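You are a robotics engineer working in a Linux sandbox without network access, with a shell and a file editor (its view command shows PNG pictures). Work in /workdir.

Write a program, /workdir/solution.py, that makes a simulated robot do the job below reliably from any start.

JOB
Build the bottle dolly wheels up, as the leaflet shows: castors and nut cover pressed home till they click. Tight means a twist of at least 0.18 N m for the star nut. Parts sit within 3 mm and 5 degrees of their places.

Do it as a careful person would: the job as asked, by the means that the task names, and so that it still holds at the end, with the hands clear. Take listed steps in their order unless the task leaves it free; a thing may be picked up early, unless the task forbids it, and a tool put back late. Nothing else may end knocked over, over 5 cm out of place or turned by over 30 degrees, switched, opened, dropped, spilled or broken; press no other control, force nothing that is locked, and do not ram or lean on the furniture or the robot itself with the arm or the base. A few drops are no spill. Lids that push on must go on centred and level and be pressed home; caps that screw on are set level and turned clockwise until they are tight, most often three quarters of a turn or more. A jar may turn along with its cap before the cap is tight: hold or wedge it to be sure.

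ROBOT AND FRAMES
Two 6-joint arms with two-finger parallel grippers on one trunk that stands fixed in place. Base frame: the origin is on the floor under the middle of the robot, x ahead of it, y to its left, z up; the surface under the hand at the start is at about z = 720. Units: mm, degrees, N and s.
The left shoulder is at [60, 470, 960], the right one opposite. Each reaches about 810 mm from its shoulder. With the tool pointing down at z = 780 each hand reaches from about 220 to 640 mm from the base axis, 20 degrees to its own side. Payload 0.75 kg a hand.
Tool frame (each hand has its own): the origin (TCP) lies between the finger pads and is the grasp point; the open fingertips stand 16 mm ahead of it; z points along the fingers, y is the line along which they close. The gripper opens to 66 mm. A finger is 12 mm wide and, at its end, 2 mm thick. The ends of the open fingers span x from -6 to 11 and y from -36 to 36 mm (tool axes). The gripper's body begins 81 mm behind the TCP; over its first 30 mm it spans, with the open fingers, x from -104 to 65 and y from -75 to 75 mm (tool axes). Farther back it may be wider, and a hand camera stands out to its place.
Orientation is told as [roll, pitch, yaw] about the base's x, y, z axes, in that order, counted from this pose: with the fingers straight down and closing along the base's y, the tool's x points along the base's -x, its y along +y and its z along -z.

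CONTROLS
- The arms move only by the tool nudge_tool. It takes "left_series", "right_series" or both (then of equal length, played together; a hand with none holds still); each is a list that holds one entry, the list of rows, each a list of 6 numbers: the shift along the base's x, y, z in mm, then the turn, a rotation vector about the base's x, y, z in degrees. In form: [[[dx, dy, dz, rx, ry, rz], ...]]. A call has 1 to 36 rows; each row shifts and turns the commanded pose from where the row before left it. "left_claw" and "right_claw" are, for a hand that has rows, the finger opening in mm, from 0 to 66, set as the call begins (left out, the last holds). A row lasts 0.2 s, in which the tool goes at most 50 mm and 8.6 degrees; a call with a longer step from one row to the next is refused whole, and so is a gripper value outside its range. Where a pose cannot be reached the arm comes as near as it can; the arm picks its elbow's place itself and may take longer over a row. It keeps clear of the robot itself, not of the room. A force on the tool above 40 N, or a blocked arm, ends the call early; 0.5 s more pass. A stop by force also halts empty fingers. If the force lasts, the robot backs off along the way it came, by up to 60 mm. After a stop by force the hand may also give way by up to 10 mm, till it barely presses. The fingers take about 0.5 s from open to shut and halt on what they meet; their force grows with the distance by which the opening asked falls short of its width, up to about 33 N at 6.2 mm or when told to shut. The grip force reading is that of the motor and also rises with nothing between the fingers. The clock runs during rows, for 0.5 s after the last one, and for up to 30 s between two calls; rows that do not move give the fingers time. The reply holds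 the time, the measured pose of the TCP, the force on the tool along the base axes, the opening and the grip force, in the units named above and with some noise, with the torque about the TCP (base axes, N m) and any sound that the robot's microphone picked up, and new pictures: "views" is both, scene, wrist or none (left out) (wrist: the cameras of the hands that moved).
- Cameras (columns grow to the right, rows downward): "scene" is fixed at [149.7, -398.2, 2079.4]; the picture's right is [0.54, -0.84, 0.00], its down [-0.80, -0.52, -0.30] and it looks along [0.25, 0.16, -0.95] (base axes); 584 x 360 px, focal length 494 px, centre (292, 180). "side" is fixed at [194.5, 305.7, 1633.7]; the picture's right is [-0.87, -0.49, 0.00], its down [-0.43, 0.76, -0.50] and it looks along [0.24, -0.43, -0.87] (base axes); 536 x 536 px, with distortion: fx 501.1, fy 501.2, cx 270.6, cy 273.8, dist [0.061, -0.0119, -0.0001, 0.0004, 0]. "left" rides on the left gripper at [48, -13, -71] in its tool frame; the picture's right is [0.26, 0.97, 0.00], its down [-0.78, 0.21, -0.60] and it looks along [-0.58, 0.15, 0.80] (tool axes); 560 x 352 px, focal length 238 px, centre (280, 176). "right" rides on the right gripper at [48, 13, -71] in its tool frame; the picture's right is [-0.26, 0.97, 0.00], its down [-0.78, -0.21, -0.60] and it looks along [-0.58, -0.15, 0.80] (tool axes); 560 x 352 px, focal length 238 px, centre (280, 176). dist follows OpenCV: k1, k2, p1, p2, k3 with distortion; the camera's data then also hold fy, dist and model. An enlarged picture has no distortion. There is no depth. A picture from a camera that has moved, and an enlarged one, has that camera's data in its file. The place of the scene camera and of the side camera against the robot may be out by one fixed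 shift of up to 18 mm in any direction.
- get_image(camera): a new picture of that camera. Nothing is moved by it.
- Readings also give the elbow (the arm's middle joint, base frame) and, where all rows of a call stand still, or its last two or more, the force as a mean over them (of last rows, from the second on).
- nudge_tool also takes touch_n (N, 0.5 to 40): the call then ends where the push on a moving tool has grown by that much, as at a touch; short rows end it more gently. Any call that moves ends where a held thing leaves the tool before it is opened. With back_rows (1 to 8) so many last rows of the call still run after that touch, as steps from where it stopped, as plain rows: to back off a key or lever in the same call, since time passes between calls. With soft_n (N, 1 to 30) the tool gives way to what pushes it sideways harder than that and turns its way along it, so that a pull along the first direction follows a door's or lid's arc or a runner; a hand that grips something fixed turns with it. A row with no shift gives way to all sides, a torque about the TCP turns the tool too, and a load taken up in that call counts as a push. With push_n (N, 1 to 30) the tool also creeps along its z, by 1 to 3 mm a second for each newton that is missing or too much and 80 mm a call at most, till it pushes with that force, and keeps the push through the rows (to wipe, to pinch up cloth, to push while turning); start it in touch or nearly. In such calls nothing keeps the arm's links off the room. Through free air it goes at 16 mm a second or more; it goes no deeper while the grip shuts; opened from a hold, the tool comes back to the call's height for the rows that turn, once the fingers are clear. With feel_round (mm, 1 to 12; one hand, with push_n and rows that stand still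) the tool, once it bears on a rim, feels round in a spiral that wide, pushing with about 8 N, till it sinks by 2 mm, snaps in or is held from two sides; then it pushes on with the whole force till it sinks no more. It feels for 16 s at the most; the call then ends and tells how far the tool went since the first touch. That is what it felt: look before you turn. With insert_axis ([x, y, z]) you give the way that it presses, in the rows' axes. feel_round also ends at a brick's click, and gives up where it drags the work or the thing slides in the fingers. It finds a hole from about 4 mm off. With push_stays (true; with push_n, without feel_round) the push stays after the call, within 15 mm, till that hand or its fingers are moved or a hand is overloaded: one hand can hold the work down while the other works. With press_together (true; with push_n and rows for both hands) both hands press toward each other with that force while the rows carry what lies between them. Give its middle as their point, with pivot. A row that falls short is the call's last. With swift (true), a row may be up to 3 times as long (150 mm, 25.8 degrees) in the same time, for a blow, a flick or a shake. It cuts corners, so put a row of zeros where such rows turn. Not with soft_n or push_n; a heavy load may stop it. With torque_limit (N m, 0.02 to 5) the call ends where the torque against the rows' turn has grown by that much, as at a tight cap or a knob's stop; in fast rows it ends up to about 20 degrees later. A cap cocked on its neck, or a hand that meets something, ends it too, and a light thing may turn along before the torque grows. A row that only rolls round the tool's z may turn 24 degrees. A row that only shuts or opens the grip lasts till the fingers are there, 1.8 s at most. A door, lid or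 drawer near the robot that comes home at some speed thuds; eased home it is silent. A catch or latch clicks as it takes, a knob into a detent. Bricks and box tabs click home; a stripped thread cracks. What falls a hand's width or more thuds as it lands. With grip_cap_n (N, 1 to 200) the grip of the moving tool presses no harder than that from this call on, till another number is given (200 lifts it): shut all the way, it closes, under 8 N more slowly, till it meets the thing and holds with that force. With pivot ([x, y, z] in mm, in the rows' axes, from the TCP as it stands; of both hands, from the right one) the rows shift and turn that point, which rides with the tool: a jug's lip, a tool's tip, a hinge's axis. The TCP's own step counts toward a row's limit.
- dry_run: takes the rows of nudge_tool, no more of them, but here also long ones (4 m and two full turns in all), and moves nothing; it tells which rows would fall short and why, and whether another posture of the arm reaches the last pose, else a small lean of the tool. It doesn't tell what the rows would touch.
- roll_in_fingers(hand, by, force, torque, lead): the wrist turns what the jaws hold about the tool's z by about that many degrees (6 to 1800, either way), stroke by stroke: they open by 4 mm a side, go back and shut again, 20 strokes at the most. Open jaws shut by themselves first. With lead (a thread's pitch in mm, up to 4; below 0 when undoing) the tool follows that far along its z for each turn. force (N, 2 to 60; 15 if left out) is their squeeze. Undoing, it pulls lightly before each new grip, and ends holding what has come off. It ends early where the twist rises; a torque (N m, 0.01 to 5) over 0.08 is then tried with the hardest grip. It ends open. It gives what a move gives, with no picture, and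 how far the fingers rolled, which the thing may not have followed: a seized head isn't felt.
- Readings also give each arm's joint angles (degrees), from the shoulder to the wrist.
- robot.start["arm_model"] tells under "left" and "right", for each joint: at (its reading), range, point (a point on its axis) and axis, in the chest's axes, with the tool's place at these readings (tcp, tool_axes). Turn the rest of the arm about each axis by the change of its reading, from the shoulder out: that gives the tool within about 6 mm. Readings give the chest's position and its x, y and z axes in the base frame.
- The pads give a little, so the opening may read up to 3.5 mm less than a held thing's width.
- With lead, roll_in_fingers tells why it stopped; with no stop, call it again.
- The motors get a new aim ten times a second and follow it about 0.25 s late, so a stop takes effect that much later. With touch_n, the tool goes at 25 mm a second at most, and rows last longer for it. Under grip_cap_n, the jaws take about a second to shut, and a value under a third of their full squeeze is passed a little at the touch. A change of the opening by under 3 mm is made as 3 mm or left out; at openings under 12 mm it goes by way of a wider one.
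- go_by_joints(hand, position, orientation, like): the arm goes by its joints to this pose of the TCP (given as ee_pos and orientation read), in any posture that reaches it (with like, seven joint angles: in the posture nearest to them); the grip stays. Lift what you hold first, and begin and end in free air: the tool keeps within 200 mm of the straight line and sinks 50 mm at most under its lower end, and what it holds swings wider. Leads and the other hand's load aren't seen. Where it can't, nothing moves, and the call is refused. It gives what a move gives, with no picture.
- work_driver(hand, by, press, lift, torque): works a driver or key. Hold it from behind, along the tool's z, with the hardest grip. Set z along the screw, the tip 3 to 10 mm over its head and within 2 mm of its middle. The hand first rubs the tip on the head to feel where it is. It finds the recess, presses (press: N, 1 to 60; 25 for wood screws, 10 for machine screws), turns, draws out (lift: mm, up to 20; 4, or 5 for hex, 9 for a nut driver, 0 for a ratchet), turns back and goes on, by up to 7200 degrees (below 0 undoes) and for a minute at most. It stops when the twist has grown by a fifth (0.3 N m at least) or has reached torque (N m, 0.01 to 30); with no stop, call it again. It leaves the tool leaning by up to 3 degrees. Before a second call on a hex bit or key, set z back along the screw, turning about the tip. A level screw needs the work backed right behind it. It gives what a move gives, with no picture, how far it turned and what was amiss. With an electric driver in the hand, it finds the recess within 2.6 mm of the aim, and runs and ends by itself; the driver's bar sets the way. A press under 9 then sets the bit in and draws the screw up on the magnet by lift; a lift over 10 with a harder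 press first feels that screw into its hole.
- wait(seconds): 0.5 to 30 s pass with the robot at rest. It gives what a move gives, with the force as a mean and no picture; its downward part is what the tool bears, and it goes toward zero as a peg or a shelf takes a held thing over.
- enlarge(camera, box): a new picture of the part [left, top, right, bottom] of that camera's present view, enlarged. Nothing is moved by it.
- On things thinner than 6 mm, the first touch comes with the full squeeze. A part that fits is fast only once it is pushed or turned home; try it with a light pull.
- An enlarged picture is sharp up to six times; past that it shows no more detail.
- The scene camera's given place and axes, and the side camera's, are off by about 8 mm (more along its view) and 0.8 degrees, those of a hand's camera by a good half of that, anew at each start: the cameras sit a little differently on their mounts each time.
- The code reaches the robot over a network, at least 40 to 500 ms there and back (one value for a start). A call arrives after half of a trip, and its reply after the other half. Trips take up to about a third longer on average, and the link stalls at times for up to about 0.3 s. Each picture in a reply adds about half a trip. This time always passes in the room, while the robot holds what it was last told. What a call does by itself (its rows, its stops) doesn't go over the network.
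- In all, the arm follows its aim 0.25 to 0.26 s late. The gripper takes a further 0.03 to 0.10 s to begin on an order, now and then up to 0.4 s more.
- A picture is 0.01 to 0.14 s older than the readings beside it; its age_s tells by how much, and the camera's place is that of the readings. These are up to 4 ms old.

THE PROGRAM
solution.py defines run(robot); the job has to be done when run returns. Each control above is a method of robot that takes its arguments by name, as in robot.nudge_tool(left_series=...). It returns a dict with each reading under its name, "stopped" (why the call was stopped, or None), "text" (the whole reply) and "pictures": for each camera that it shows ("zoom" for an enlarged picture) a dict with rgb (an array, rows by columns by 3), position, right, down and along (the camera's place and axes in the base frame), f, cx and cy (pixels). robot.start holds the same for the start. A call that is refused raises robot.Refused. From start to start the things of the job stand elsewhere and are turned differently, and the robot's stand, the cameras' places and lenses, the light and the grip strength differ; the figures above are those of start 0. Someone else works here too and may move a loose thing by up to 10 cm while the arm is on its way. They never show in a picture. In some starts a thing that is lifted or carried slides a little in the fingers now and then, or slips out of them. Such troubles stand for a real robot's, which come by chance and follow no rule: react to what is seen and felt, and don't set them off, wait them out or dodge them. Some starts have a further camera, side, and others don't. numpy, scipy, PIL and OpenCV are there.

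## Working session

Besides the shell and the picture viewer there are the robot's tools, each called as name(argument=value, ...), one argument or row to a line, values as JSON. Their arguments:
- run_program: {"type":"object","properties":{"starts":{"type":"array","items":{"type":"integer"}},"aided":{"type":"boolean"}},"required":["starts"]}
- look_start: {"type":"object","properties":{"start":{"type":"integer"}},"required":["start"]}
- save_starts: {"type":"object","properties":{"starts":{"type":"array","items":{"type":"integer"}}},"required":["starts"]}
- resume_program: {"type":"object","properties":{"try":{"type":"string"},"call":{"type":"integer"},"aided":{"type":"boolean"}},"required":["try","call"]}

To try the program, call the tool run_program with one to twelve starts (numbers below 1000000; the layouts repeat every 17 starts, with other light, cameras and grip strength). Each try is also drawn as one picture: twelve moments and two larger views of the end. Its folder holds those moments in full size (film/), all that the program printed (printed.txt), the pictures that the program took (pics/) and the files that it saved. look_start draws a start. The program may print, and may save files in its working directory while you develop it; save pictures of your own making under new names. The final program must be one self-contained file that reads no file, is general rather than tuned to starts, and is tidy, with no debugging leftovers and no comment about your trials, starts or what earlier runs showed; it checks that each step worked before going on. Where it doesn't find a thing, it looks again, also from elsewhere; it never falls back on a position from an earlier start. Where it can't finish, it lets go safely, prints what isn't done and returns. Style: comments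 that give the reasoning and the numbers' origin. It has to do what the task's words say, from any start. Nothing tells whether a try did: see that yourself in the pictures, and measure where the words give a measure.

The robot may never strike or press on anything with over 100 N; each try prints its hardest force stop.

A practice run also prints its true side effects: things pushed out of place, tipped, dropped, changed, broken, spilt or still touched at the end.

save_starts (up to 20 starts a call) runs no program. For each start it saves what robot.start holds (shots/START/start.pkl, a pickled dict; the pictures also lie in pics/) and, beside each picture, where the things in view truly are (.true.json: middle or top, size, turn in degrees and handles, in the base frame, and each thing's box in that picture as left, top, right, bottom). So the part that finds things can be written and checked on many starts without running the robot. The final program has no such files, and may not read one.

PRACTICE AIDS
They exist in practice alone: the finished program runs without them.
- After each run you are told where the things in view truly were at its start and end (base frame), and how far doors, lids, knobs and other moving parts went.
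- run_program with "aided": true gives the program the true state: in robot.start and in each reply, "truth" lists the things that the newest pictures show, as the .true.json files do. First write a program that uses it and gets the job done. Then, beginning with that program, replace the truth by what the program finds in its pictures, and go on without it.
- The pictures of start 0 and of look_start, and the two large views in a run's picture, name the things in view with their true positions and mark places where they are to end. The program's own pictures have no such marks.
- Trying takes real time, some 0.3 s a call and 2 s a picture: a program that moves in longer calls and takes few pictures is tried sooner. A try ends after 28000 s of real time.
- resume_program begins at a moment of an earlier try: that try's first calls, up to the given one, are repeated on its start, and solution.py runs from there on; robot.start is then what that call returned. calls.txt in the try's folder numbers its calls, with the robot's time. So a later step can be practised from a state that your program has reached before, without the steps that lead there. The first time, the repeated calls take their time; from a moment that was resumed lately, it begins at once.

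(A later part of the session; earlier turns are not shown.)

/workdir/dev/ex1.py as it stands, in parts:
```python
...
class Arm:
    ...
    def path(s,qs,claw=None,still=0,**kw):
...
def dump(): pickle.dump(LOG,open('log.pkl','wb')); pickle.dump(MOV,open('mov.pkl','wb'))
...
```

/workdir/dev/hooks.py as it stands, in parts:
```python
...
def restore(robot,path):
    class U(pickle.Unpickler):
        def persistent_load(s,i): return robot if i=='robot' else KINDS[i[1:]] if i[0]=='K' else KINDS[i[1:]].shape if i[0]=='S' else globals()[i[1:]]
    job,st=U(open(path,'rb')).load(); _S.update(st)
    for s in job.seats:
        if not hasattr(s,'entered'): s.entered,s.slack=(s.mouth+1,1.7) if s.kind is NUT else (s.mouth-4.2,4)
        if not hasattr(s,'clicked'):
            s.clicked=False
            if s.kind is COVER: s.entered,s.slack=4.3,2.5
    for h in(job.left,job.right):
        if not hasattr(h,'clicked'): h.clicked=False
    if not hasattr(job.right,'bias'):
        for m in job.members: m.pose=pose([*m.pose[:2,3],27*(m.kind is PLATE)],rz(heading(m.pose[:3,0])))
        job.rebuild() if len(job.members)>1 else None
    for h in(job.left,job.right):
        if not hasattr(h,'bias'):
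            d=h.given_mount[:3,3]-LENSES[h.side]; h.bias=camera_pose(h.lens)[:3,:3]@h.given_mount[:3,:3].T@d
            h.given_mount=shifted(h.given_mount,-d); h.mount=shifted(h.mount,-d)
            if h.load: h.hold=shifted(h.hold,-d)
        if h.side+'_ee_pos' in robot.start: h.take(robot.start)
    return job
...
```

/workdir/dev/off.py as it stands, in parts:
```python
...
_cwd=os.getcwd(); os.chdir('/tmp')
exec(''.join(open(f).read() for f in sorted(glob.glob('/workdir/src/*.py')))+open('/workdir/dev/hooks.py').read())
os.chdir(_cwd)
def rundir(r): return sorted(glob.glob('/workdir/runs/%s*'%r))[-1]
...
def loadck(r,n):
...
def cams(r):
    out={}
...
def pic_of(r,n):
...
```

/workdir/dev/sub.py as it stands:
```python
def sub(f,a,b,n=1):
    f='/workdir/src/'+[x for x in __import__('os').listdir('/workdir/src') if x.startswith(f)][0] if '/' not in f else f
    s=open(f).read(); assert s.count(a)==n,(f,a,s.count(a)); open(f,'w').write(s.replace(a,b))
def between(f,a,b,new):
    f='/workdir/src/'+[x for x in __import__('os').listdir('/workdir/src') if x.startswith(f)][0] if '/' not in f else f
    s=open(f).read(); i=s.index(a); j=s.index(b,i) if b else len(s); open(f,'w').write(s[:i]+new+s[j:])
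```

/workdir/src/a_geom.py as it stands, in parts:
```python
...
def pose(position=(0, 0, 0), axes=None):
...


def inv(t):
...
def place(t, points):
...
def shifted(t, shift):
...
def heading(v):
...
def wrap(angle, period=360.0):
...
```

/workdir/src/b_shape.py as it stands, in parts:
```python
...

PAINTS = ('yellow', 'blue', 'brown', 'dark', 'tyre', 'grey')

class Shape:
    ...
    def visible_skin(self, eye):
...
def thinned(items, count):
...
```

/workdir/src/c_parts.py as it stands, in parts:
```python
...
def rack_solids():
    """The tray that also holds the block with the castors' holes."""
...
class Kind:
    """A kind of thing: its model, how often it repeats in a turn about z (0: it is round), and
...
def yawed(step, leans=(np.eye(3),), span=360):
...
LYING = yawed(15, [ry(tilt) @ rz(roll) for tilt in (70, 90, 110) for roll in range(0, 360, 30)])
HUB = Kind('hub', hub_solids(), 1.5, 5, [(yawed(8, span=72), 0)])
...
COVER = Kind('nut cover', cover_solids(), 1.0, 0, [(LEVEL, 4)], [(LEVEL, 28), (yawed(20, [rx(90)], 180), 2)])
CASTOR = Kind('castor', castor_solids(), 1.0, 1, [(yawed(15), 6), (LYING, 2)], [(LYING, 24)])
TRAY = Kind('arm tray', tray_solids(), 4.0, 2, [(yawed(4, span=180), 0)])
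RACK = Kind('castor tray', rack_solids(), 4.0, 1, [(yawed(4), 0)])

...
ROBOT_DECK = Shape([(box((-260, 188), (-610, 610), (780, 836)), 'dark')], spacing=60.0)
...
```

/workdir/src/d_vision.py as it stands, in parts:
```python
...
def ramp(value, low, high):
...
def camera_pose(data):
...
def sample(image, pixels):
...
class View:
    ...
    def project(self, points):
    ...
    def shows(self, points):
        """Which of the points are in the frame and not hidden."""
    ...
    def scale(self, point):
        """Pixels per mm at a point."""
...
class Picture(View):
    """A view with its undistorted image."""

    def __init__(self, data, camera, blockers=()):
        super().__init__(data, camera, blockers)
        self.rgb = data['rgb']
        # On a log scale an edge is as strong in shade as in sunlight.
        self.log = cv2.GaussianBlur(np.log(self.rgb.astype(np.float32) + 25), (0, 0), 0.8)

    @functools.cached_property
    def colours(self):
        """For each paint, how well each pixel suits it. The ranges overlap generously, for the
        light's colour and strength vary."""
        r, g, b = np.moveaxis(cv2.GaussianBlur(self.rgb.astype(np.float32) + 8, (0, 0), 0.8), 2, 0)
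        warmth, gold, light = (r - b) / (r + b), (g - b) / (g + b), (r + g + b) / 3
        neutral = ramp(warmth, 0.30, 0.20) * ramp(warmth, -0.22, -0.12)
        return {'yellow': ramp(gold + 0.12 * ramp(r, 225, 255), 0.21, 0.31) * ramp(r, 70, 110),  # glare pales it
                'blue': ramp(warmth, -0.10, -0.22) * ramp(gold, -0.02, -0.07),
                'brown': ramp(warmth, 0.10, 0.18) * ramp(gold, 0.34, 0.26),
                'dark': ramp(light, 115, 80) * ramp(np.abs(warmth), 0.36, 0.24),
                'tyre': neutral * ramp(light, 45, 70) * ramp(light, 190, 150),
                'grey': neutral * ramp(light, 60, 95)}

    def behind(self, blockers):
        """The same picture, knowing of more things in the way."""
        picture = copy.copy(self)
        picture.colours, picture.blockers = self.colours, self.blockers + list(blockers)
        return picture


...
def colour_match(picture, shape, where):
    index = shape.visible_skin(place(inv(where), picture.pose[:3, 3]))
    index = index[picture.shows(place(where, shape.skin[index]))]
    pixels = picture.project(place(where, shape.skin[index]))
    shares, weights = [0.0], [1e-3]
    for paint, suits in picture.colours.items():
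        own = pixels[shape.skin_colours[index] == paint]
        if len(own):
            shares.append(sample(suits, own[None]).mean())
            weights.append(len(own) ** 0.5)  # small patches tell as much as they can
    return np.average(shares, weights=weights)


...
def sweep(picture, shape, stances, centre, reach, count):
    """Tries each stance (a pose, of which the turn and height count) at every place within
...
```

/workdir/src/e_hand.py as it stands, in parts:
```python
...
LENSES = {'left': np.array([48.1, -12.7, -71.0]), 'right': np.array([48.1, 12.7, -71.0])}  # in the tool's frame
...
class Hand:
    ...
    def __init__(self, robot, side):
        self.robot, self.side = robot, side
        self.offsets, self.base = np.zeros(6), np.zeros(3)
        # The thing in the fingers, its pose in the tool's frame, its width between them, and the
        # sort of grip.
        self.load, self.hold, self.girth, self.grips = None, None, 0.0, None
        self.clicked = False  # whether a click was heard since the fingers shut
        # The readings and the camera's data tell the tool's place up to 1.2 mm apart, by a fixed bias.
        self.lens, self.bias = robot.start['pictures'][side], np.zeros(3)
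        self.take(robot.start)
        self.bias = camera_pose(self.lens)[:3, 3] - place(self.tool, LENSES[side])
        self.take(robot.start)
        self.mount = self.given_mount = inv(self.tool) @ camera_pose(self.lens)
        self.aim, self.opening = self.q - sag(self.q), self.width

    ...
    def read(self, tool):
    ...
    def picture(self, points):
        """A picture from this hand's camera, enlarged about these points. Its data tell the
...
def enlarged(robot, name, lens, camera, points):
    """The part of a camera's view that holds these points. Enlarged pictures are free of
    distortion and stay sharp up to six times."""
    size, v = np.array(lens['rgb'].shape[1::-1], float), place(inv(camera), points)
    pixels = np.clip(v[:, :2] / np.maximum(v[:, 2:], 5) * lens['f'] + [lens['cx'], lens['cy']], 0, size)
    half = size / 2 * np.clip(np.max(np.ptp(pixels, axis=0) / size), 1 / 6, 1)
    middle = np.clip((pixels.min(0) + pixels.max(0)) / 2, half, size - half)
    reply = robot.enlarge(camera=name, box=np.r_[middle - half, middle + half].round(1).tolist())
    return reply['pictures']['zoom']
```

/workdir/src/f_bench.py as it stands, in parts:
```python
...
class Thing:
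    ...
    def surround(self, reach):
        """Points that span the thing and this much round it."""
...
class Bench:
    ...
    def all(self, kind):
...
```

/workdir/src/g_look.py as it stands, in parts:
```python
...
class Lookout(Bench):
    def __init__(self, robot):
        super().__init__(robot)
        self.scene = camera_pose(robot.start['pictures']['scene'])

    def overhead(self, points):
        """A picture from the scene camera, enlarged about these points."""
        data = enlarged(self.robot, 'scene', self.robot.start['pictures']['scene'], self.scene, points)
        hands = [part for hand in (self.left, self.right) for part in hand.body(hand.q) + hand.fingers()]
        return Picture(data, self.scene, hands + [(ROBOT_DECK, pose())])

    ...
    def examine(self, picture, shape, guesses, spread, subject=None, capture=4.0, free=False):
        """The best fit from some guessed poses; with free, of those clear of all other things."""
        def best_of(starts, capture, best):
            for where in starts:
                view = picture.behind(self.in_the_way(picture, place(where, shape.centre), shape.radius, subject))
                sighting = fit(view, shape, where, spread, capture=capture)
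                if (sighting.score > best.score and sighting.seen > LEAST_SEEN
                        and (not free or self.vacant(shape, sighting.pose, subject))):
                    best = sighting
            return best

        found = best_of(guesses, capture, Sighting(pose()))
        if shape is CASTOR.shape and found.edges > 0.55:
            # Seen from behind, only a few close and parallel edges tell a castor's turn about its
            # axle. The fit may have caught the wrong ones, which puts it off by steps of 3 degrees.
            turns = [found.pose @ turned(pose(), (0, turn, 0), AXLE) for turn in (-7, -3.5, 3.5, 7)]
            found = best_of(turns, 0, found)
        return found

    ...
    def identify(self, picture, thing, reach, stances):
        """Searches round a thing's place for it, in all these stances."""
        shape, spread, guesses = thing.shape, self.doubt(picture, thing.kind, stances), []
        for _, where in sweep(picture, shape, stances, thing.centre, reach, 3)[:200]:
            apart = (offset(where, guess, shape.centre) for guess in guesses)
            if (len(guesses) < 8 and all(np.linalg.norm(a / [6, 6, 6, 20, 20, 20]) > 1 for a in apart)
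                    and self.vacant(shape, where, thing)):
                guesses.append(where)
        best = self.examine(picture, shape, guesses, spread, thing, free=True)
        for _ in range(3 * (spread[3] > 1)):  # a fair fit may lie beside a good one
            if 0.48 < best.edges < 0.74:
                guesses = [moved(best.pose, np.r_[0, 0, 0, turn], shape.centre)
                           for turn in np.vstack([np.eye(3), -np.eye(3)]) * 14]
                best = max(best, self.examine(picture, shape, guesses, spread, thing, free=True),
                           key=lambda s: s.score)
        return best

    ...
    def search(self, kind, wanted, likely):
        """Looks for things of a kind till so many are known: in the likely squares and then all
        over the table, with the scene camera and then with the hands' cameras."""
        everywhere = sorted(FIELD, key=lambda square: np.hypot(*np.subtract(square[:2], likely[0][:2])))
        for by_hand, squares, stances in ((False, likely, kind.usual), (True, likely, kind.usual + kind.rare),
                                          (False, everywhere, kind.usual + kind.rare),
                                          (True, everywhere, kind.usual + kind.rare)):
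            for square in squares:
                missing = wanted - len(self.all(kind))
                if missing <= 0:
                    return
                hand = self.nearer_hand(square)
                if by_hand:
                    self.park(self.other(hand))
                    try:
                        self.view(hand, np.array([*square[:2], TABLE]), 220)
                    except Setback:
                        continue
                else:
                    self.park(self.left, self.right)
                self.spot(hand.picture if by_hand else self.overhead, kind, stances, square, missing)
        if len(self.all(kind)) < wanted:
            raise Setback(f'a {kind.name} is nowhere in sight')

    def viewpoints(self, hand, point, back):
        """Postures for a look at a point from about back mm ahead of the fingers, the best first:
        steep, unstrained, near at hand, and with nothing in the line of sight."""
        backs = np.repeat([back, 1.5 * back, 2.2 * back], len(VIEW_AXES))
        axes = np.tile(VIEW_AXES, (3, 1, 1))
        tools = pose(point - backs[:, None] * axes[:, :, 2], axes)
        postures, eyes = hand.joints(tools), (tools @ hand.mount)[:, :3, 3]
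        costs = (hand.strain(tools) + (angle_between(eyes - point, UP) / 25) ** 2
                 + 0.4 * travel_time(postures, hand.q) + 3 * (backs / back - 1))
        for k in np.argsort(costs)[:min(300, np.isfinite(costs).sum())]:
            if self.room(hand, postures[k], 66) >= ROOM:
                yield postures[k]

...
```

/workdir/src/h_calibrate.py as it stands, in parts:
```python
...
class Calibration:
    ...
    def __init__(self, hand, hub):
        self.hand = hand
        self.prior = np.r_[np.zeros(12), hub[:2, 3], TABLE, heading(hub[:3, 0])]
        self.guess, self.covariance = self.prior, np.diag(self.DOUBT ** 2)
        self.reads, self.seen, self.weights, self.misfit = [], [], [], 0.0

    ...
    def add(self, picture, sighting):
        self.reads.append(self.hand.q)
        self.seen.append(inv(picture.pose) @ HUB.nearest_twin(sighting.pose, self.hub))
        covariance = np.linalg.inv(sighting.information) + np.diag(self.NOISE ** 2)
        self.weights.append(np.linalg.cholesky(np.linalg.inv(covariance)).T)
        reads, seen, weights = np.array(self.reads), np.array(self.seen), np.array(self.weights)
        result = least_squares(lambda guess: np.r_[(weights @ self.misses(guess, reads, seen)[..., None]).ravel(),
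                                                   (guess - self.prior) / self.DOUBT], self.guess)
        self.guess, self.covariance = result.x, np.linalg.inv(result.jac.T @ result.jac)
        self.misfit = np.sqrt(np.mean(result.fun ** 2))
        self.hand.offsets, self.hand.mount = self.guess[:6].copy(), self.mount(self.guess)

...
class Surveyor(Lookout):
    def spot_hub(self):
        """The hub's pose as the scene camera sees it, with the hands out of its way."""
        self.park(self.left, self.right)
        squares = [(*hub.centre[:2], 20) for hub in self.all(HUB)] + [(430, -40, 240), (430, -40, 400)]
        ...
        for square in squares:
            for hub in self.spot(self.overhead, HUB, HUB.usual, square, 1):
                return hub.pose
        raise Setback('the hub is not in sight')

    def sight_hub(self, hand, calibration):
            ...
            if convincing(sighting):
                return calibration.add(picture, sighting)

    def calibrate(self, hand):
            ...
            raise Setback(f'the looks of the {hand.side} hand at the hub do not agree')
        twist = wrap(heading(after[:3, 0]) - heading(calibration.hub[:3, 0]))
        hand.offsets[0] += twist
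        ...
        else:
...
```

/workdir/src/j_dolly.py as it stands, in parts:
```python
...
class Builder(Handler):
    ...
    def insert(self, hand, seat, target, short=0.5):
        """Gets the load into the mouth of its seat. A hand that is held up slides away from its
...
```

View /workdir/view/a.png

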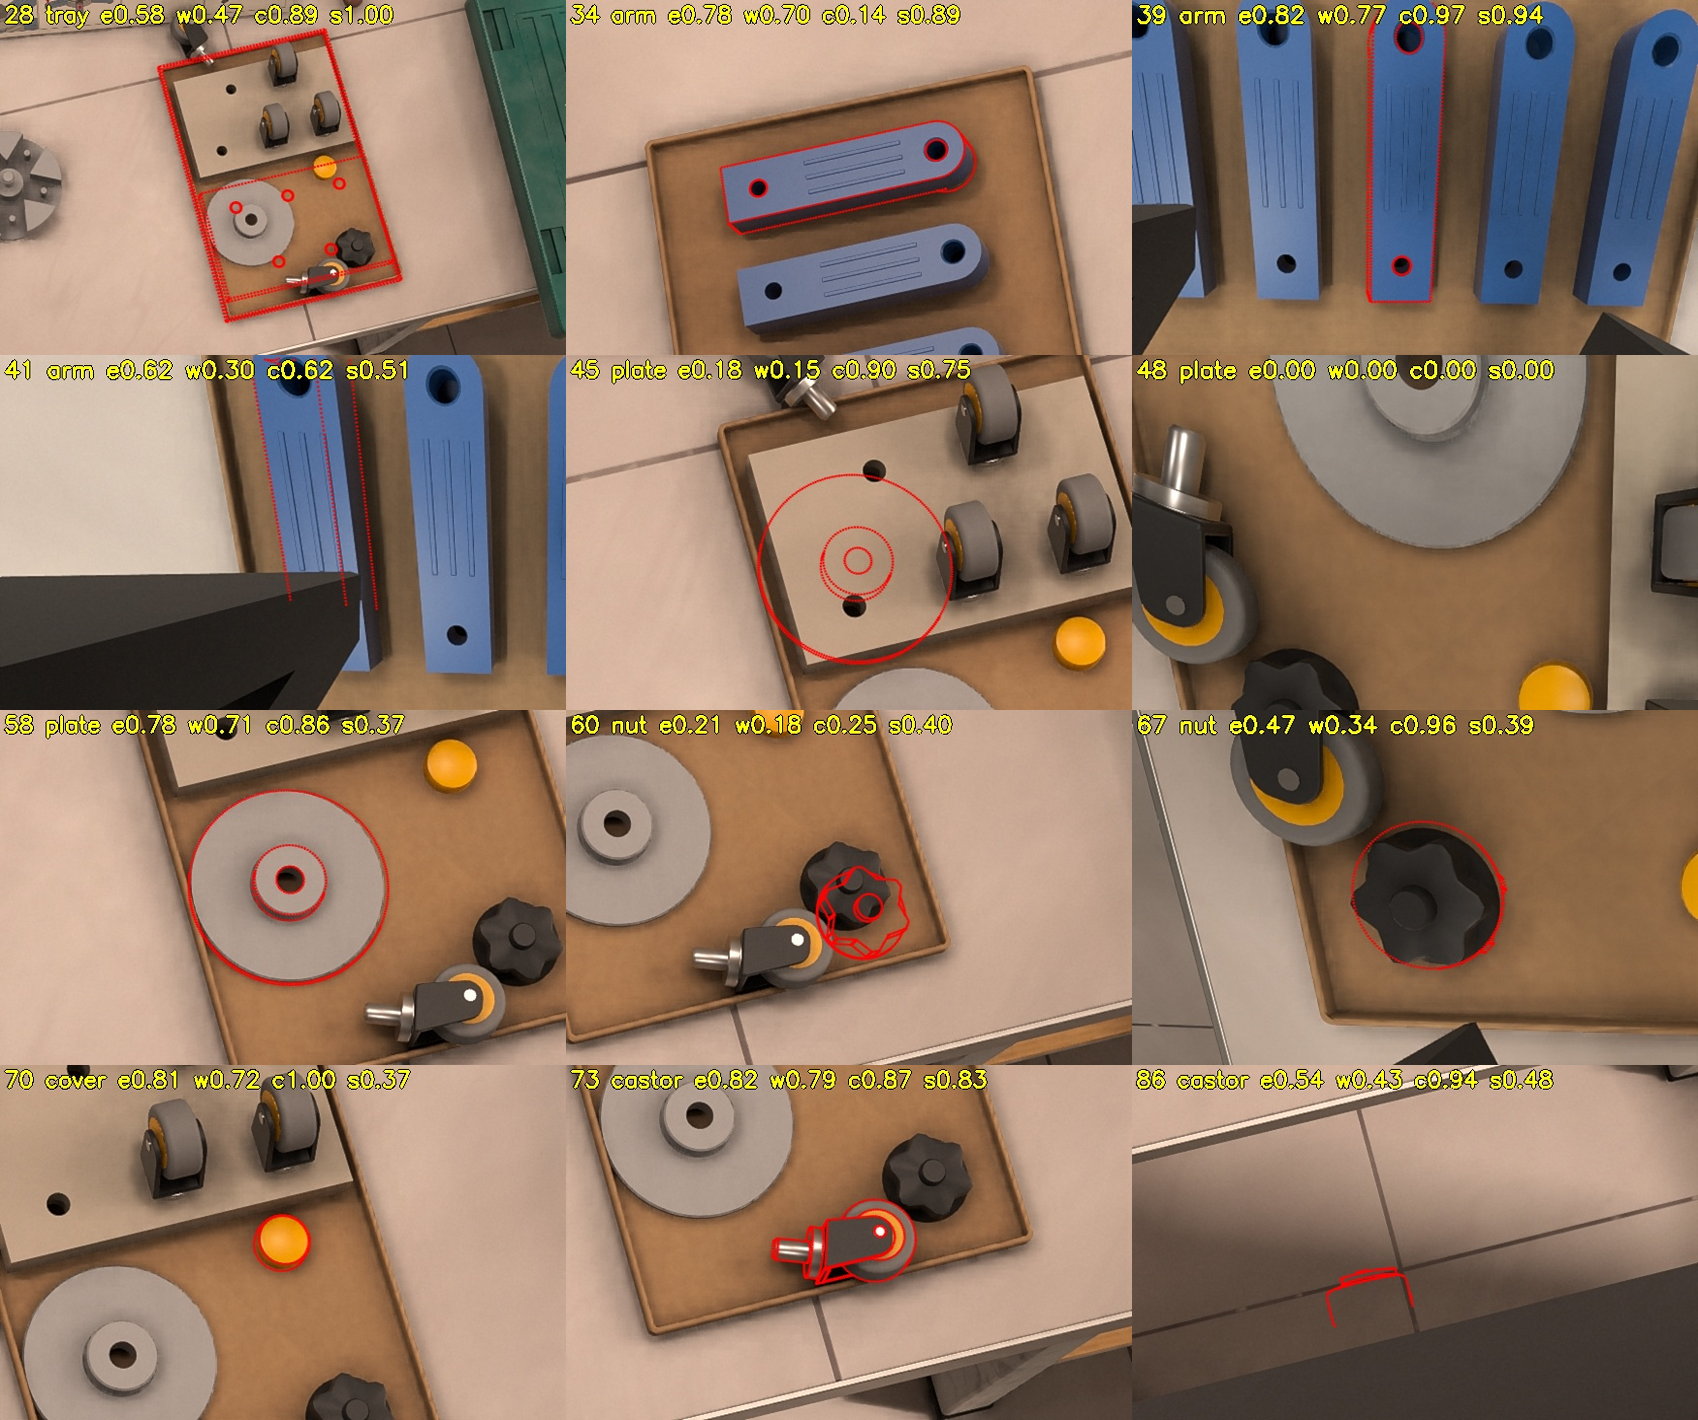

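```bash
cd /workdir; cat > dev/t17.py <<'E'
exec(open('/workdir/dev/off.py').read())
import matplotlib
E
python3 -c "import matplotlib" 2>&1; cat > dev/t17.py <<'E'
exec(open('/workdir/dev/off.py').read())
RUNS=[('038_start%d'%s,None) for s in (17,20,21,22,24,27,30,32)]+[('025_start3',58),('025_start8',57),('025_start9',57),('025_start11',52),('025_start12',58),('024_start1',65),('024_start6',61),('019_start2',53),('019_start5',53)]
data={}
for r,n in RUNS:
    n=n or max(int(f.split('_')[-1][:-4]) for f in glob.glob(rundir(r)+'/ck_*.pkl'))
    b=loadck(r,n); C=cams(r); S={}
    for k,(z,c,fi) in C.items():
        if k>n or c[2,3]<1500 or k<20: continue
        p=pic_of(r,k); p.pose=shifted(c,b.scene[:3,3]-c[:3,3]); img=cv2.GaussianBlur(p.rgb.astype(np.float32),(0,0),0.8)
        if p.f<1200: continue
        for t in b.things:
            v=p.behind([(o.shape,o.pose) for o in b.things if o is not t]+[(ROBOT_DECK,pose())])
            i=t.shape.visible_skin(place(inv(t.pose),p.pose[:3,3])); i=thinned(i,300); i=i[v.shows(place(t.pose,t.shape.skin[i]))]
            if not len(i): continue
            px=sample(img,p.project(place(t.pose,t.shape.skin[i]))[None])[0]
            for paint in set(t.shape.skin_colours[i]): S.setdefault((t.kind.name.split()[-1],str(paint)),[]).append(px[t.shape.skin_colours[i]==paint])
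    data[r]={k:np.vstack(v) for k,v in S.items()}
pickle.dump(data,open('/tmp/col.pkl','wb'))
E
python3 dev/t17.py; cat > /tmp/c.py <<'E'
import pickle,numpy as np
D=pickle.load(open('/tmp/col.pkl','rb'))
keys=[('plate','grey'),('castor','tyre'),('castor','dark'),('nut','dark'),('tray','wood'),('tray','brown'),('arm','blue'),('castor','yellow'),('cover','yellow')]
print(keys)
for r,S in D.items():
    w=np.median(S['hub','grey']+8,0); row=''
    for k in keys:
        if k not in S: row+=' '*18; continue
        c=(S[k]+8)/w*w.mean(); R,G,B=c.T
        row+='|%4d%4d%4d  '%(100*np.median((R-B)/(R+B)),100*np.median((G-B)/(G+B)),100*np.median(c.mean(1))/w.mean())
    print(r[-7:],w.round(0).astype(int),row)
for k in keys:
    A=[]
    for r,S in D.items():
        if k in S:
            w=np.median(S['hub','grey']+8,0); c=(S[k]+8)/w; R,G,B=c.T
            A.append(np.c_[(R-B)/(R+B),(G-B)/(G+B),c.mean(1)][np.random.randint(0,len(c),500)])
    print(k,*[np.percentile(np.vstack(A)[:,j],[5,25,50,75,95]).round(2) for j in range(3)])
E
python3 /tmp/c.py
```

```text
Traceback (most recent call last):
  File "<string>", line 1, in <module>
    import matplotlib
ModuleNotFoundError: No module named 'matplotlib'
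[('plate', 'grey'), ('castor', 'tyre'), ('castor', 'dark'), ('nut', 'dark'), ('tray', 'wood'), ('tray', 'brown'), ('arm', 'blue'), ('castor', 'yellow'), ('cover', 'yellow')]
start17 [139 149 158] |   1   0 142  |   2   1  94  |   4   2  43  |   3   1  52  |   8   5 140  |  24  14  89  | -35 -18  81  |  51  39  78  |  57  48 125  
start20 [141 136 128] |   0   0 138  |   2   1  88  |   4   2  56  |   3   1  44  |   7   4 150  |  23  13  76  | -41 -21  79  |  51  41  79  |  58  50 122  
start21 [122 125 127] |   1   0 136  |   3   1  67  |   5   3  42  |   4   2  45  |   8   5 139  |  23  13  85  | -35 -19  83  |  59  49  59  |  65  55 125  
start22 [139 142 146] |   0   0 125  |   2   1  85  |   6   3  49  |   2   1  41  |   7   4 123  |  24  14  84  | -37 -19  80  |  56  44  63  |  63  54 116  
start24 [138 135 131] |   0   0 129  |   2   1  89  |   7   4  42  |   2   1  45  |   8   4 121  |  24  14  87  | -38 -20  81  |  59  48  56  |  60  49 126  
start27 [128 128 131] |   0   0 155  |   2   1 100  |   3   1  49  |   2   1  57  |   8   5 154  |  25  14  97  | -36 -19  85  |  52  42  92  |  63  54 128  
start30 [128 127 129] |   0   0 116  |   2   1  75  |   4   2  42  |   4   2  40  |   7   5 119  |  24  14  78  | -31 -17  77  |  55  43  59  |  67  58  99  
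start32 [152 153 155] |   0   0 134  |   1   1  82  |   6   3  42  |   1   1  47  |   7   4 114  |  23  13  92  | -26 -14  91  |  50  38  52  |  57  49 114  
_start3 [170 169 171] |   0   0 125  |   1   0  87  |   2   1  57  |   1   0  47  |   6   4 135  |  23  13  80  | -33 -17  77  |  41  34 105  |  41  36 117  
_start8 [137 138 138] |  -1   0 134  |   1   0  84  |   4   2  39  |   0   0  49  |   6   4 124  |  23  14  93  | -24 -13 105  |  67  57  59  |  64  56 115  
_start9 [121 123 122] |   0   0 140  |   1   0  91  |   3   2  33  |   1   0  52  |   7   4 131  |  24  14  95  | -34 -18  86  |  50  39  59  |  66  57 122  
start11 [128 120 116] |   0   0 145  |   1   1 106  |   4   2  38  |   1   0  54  |   7   5 131  |  24  14  85  | -43 -21  76  |  28  18  42  |  69  61 127  
start12 [113 110 106] |   0   0 131  |   4   2  92  |   7   3  52  |   1   1  42  |   9   5 161  |  24  14  86  | -43 -21  79  |  66  56  67  |  49  40 151  
_start1 [165 160 157] |   0   0 113  |   1   0  80  |   6   3  37  |   3   1  51  |   7   4 121  |  23  14  84  | -35 -18  82  |  63  54  56  |  53  45 112  
_start6 [142 138 132] |   0   0 146  |   2   1  97  |   4   2  42  |   3   1  45  |   7   4 143  |  23  13  83  | -46 -22  74  |  47  36  59  |  52  47 130  
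_start2 [172 162 151] |   0   0 116  |   3   1  73  |   6   3  36  |   4   1  33  |   8   4 106  |  24  14  75  | -40 -20  75  |  67  57  54  |  56  48 103  
_start5 [145 148 147] |   0   0 143  |   2   1  83  |   4   2  42  |   3   2  48  |   8   5 130  |  22  13  79  | -41 -21  76  |  54  42  49  |  55  46 117  
('plate', 'grey') [-0.01 -0.    0.    0.01  0.04] [-0.01 -0.    0.    0.    0.02] [0.74 1.19 1.31 1.42 1.52]
('castor', 'tyre') [0.   0.01 0.02 0.04 0.17] [0.   0.01 0.01 0.02 0.11] [0.46 0.64 0.87 1.03 1.27]
('castor', 'dark') [0.   0.02 0.05 0.07 0.15] [0.   0.01 0.03 0.04 0.09] [0.22 0.35 0.44 0.56 0.74]
('nut', 'dark') [-0.01  0.01  0.03  0.08  0.21] [-0.    0.01  0.01  0.04  0.12] [0.21 0.29 0.47 0.6  0.81]
('tray', 'wood') [0.06 0.07 0.08 0.09 0.17] [0.04 0.05 0.05 0.05 0.1 ] [0.48 1.08 1.29 1.43 1.63]
('tray', 'brown') [0.19 0.23 0.24 0.25 0.27] [0.11 0.13 0.14 0.15 0.16] [0.51 0.69 0.85 1.   1.17]
('arm', 'blue') [-0.46 -0.41 -0.37 -0.29 -0.08] [-0.23 -0.21 -0.2  -0.16 -0.08] [0.39 0.75 0.8  0.87 1.01]
('castor', 'yellow') [0.25 0.42 0.54 0.67 0.83] [0.16 0.32 0.43 0.57 0.77] [0.33 0.47 0.62 0.88 1.29]
('cover', 'yellow') [0.29 0.47 0.6  0.73 0.86] [0.23 0.39 0.51 0.65 0.8 ] [0.52 0.67 1.17 1.32 1.56]
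```

```bash
cd /workdir; cat > /tmp/e.py <<'E'
import sys; sys.path.insert(0,'/workdir/dev')
from sub import *
sub('b_',"PAINTS = ('yellow', 'blue', 'brown', 'dark', 'tyre', 'grey')","PAINTS = ('yellow', 'blue', 'brown', 'wood', 'dark', 'tyre', 'grey')")
between('d_','    """A view with its undistorted image."""','    def behind(self','''    """A view with its undistorted image. The data's white is the colour in which this camera
    sees the grey hub, once that is known."""

    def __init__(self, data, camera, blockers=()):
        super().__init__(data, camera, blockers)
        self.rgb, self.white = data['rgb'], data.get('white')
        # On a log scale an edge is as strong in shade as in sunlight.
        self.log = cv2.GaussianBlur(np.log(self.rgb.astype(np.float32) + 25), (0, 0), 0.8)

    @functools.cached_property
    def smooth(self):
        return cv2.GaussianBlur(self.rgb.astype(np.float32) + 8, (0, 0), 0.8)

    @functools.cached_property
    def colours(self):
        """For each paint, how well each pixel suits it. Against the hub's grey, the warmth is about
        -0.35 for blue, 0.07 for the wood, 0.24 for the trays and 0.55 for yellow."""
        white, cast = (135, 0.15) if self.white is None else (self.white, 0)
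        r, g, b = np.moveaxis(self.smooth / np.float32(white), 2, 0)
        warmth, gold, light = (r - b) / (r + b), (g - b) / (g + b), (r + g + b) / 3
        neutral = ramp(np.abs(warmth - 0.01) - cast, 0.15, 0.07)
        glare = 0.12 * ramp(self.smooth[..., 0], 225, 255)
        return {'yellow': ramp(gold + glare, 0.18, 0.28) * ramp(r, 0.45, 0.7),
                'blue': ramp(warmth, -0.06, -0.16),
                'brown': ramp(warmth, 0.12, 0.18) * ramp(gold, 0.27, 0.21),
                'wood': ramp(warmth, 0.0, 0.04) * ramp(warmth, 0.18, 0.12) * ramp(light, 0.3, 0.5),
                'dark': ramp(light, 0.9, 0.62) * ramp(np.abs(warmth), 0.22, 0.13),
                'tyre': neutral * ramp(light, 0.3, 0.5) * ramp(light, 1.5, 1.2),
                'grey': neutral * ramp(light, 0.4, 0.65)}

    def skin_pixels(self, shape, where):
        """The skin samples that show, and where."""
        index = shape.visible_skin(place(inv(where), self.pose[:3, 3]))
        index = index[self.shows(place(where, shape.skin[index]))]
        return index, self.project(place(where, shape.skin[index]))

    def tint(self, shape, where):
        return np.median(sample(self.smooth, self.skin_pixels(shape, where)[1][None])[0], 0)

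''')
between('d_',"    index = shape.visible_skin(place(inv(where), picture.pose[:3, 3]))\n    index = index[picture","    shares, weights = [0.0]","    index, pixels = picture.skin_pixels(shape, where)\n")
sub('e_',"    return reply['pictures']['zoom']","    return dict(reply['pictures']['zoom'], white=lens.get('white'))")
sub('e_',"self.lens, self.bias = robot.start['pictures'][side], np.zeros(3)","self.lens, self.bias = dict(robot.start['pictures'][side]), np.zeros(3)")
sub('g_',"        self.scene = camera_pose(robot.start['pictures']['scene'])\n","        self.lens = dict(robot.start['pictures']['scene'])\n        self.scene = camera_pose(self.lens)\n")
sub('g_',"enlarged(self.robot, 'scene', self.robot.start['pictures']['scene'], self.scene, points)","enlarged(self.robot, 'scene', self.lens, self.scene, points)")
sub('h_',"                return hub.pose\n","                self.lens['white'] = self.overhead(hub.surround(5)).tint(HUB.shape, hub.pose)\n                return hub.pose\n")
sub('h_',"                return calibration.add(picture, sighting)","                return calibration.add(picture, sighting)")
sub('h_',"        self.reads, self.seen, self.weights, self.misfit = [], [], [], 0.0","        self.reads, self.seen, self.weights, self.tints, self.misfit = [], [], [], [], 0.0")
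sub('h_',"        self.reads.append(self.hand.q)\n","        self.reads.append(self.hand.q)\n        self.tints.append(picture.tint(HUB.shape, sighting.pose))\n")
sub('h_',"        twist = wrap(heading(after","        hand.lens['white'] = np.median(calibration.tints, 0)\n        twist = wrap(heading(after")
sub('c_',"[(LYING, 24)])","[(LYING, 24)], 1.12)")
sub('c_',"RACK = Kind('castor tray', rack_solids(), 4.0, 1, [(yawed(4), 0)])","RACK = Kind('castor tray', rack_solids(), 4.0, 1, [(yawed(4), 0)], crispness=0.9)")
sub('g_',"found.edges > 0.55","found.edges > 0.5")
sub('g_',"if 0.48 < best.edges < 0.74:","if 0.42 < best.edges < 0.68:")
sub('g_',"        tools = pose(point - backs[:, None] * axes[:, :, 2], axes)\n        postures, eyes","""        # The free view spans 30 degrees, from along the tool's axis to the fingertips.
        aside = LENSES[hand.side][0] - np.tan(np.radians(15)) * (backs - LENSES[hand.side][2])
        tools = pose(point - backs[:, None] * axes[:, :, 2] - aside[:, None] * axes[:, :, 0], axes)
        postures, eyes""")
sub('g_',"TABLE]), 220)","TABLE]), 300)")
sub('/workdir/dev/hooks.py',"    for s in job.seats:\n","    if not hasattr(job,'lens'): job.lens=dict(robot.start['pictures']['scene']) if 'scene' in robot.start.get('pictures',{}) else pickle.load(open('/workdir/shots/%s/start.pkl'%path.split('start')[1].split('/')[0],'rb'))['pictures']['scene']\n    for s in job.seats:\n")
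E
python3 /tmp/e.py; cat > dev/t18.py <<'E'
exec(open('/workdir/dev/off.py').read())
D=pickle.load(open('/tmp/col.pkl','rb'))
def setup(s):
    r='038_start%d'%s; n=max(int(f.split('_')[-1][:-4]) for f in glob.glob(rundir(r)+'/ck_*.pkl')); b=loadck(r,n); C=cams(r)
    p=pic_of(r,[k for k,v in C.items() if v[1][2,3]>1500 and k<28][-1]); 
    hub=b.all(HUB)[0]; p.pose=b.scene; white=p.tint(HUB.shape,hub.pose)
    T=json.load(open(f'/workdir/shots/{s}/pics/000_scene.true.json'))['things']
    off=hub.centre-[t for t in T if t['name']=='dolly hub'][0]['centre']
    return r,b,C,white,np.array([t['centre'] for t in T if t['name']=='castor'])+off
if __name__=='__main__':
  for s in eval(sys.argv[1]):
    r,b,C,white,real=setup(s); rack=b.all(RACK)[0]
    first=min(int(l.split()[0][1:]) for l in open(rundir(r)+'/dev.log') if 'IDENT castor' in l)-1
    for k in sorted(C):
        if k<first or C[k][1][2,3]<1500: continue
        p=pic_of(r,k); p.white=white
        if p.scale(rack.centre)>1.2: continue
        p.blockers=[(ROBOT_DECK,pose())]
        ray=p.pose[:3,:3]@np.r_[(p.size/2-p.centre)/p.f,1]; c=p.pose[:3,3]+ray*(740-p.pose[2,3])/ray[2]
        st=CASTOR.usual; few=st[:24]+st[24::5]; t=time.time(); out=[]; tried=[]
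        for sc,w in sweep(p,CASTOR.shape,few,c,115,8):
            x=place(w,CASTOR.shape.centre)
            if all(np.linalg.norm(x-y)>25 for y in tried):
                tried.append(x); d=np.linalg.norm((real-x)[:,:2],axis=1); out.append('%s%.2f'%('R%d:'%d.argmin() if d.min()<22 else '',sc))
            if len(tried)==9: break
        print(s,k,'in',[i for i in range(5) if np.abs(real[i]-c)[:2].max()<115],*out,'%.1fs'%(time.time()-t))
E
python3 dev/t18.py '[17,20,21,22,24,27,30,32]'
```

```text
17 44 in [3] R0:0.70 R3:0.68 R0:0.63 0.58 R3:0.53 0.52 1.3s
17 50 in [4] R2:0.74 R4:0.65 R2:0.62 R4:0.52 0.52 0.51 0.50 0.45 0.41 1.3s
17 57 in [0] R0:0.80 0.63 R0:0.61 0.59 0.48 0.44 0.41 0.39 0.35 0.8s
17 62 in [1, 2] R2:0.69 R1:0.66 R2:0.63 0.55 0.52 R2:0.46 0.45 R1:0.44 R2:0.38 0.9s
20 44 in [1, 3] 0.70 R3:0.65 0.61 0.58 0.57 0.53 0.49 R3:0.46 0.45 0.5s
20 53 in [4] R4:0.66 0.61 0.59 0.56 0.53 0.52 R4:0.47 0.46 0.44 0.5s
20 60 in [0] R0:0.62 R0:0.54 0.45 0.44 0.43 0.43 0.42 0.39 0.38 0.4s
20 64 in [2] R2:0.59 R0:0.56 R0:0.54 0.53 R2:0.53 0.52 0.52 0.49 0.41 0.3s
21 50 in [0, 3] R0:0.70 R3:0.68 R3:0.61 R4:0.59 0.51 0.51 R1:0.50 R0:0.49 0.48 0.3s
22 43 in [1, 3] R0:0.69 R3:0.68 R1:0.62 0.59 R1:0.59 0.50 R3:0.48 0.46 0.43 0.3s
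22 52 in [2, 4] R2:0.75 R4:0.66 R2:0.59 0.52 0.50 0.46 R4:0.45 0.42 R2:0.41 0.3s
24 44 in [3] R3:0.70 R0:0.70 0.58 0.57 0.54 0.53 R1:0.49 0.46 R3:0.45 0.3s
24 53 in [4] R4:0.64 R2:0.60 R1:0.59 0.54 0.51 R4:0.48 0.47 0.46 0.45 0.3s
27 58 in [0, 1] R0:0.78 R1:0.67 R0:0.61 0.55 0.51 0.48 0.48 R1:0.47 0.3s
30 44 in [1, 3] R0:0.68 R3:0.66 R1:0.66 R3:0.58 R1:0.54 0.51 0.50 R3:0.50 0.48 0.4s
32 48 in [3] R0:0.70 R3:0.67 R1:0.64 R0:0.58 0.56 0.53 0.51 R3:0.50 R3:0.50 0.5s
32 57 in [1, 2, 4] R2:0.72 R1:0.70 R4:0.59 R2:0.59 R1:0.59 0.54 0.54 0.49 R1:0.48 0.5s
32 63 in [0] R0:0.69 0.61 0.58 R0:0.57 R0:0.56 0.50 0.50 0.47 0.45 0.3s
32 68 in [2] R2:0.58 R2:0.58 R1:0.54 0.53 0.51 0.51 R1:0.51 0.49 0.48 0.4s
```

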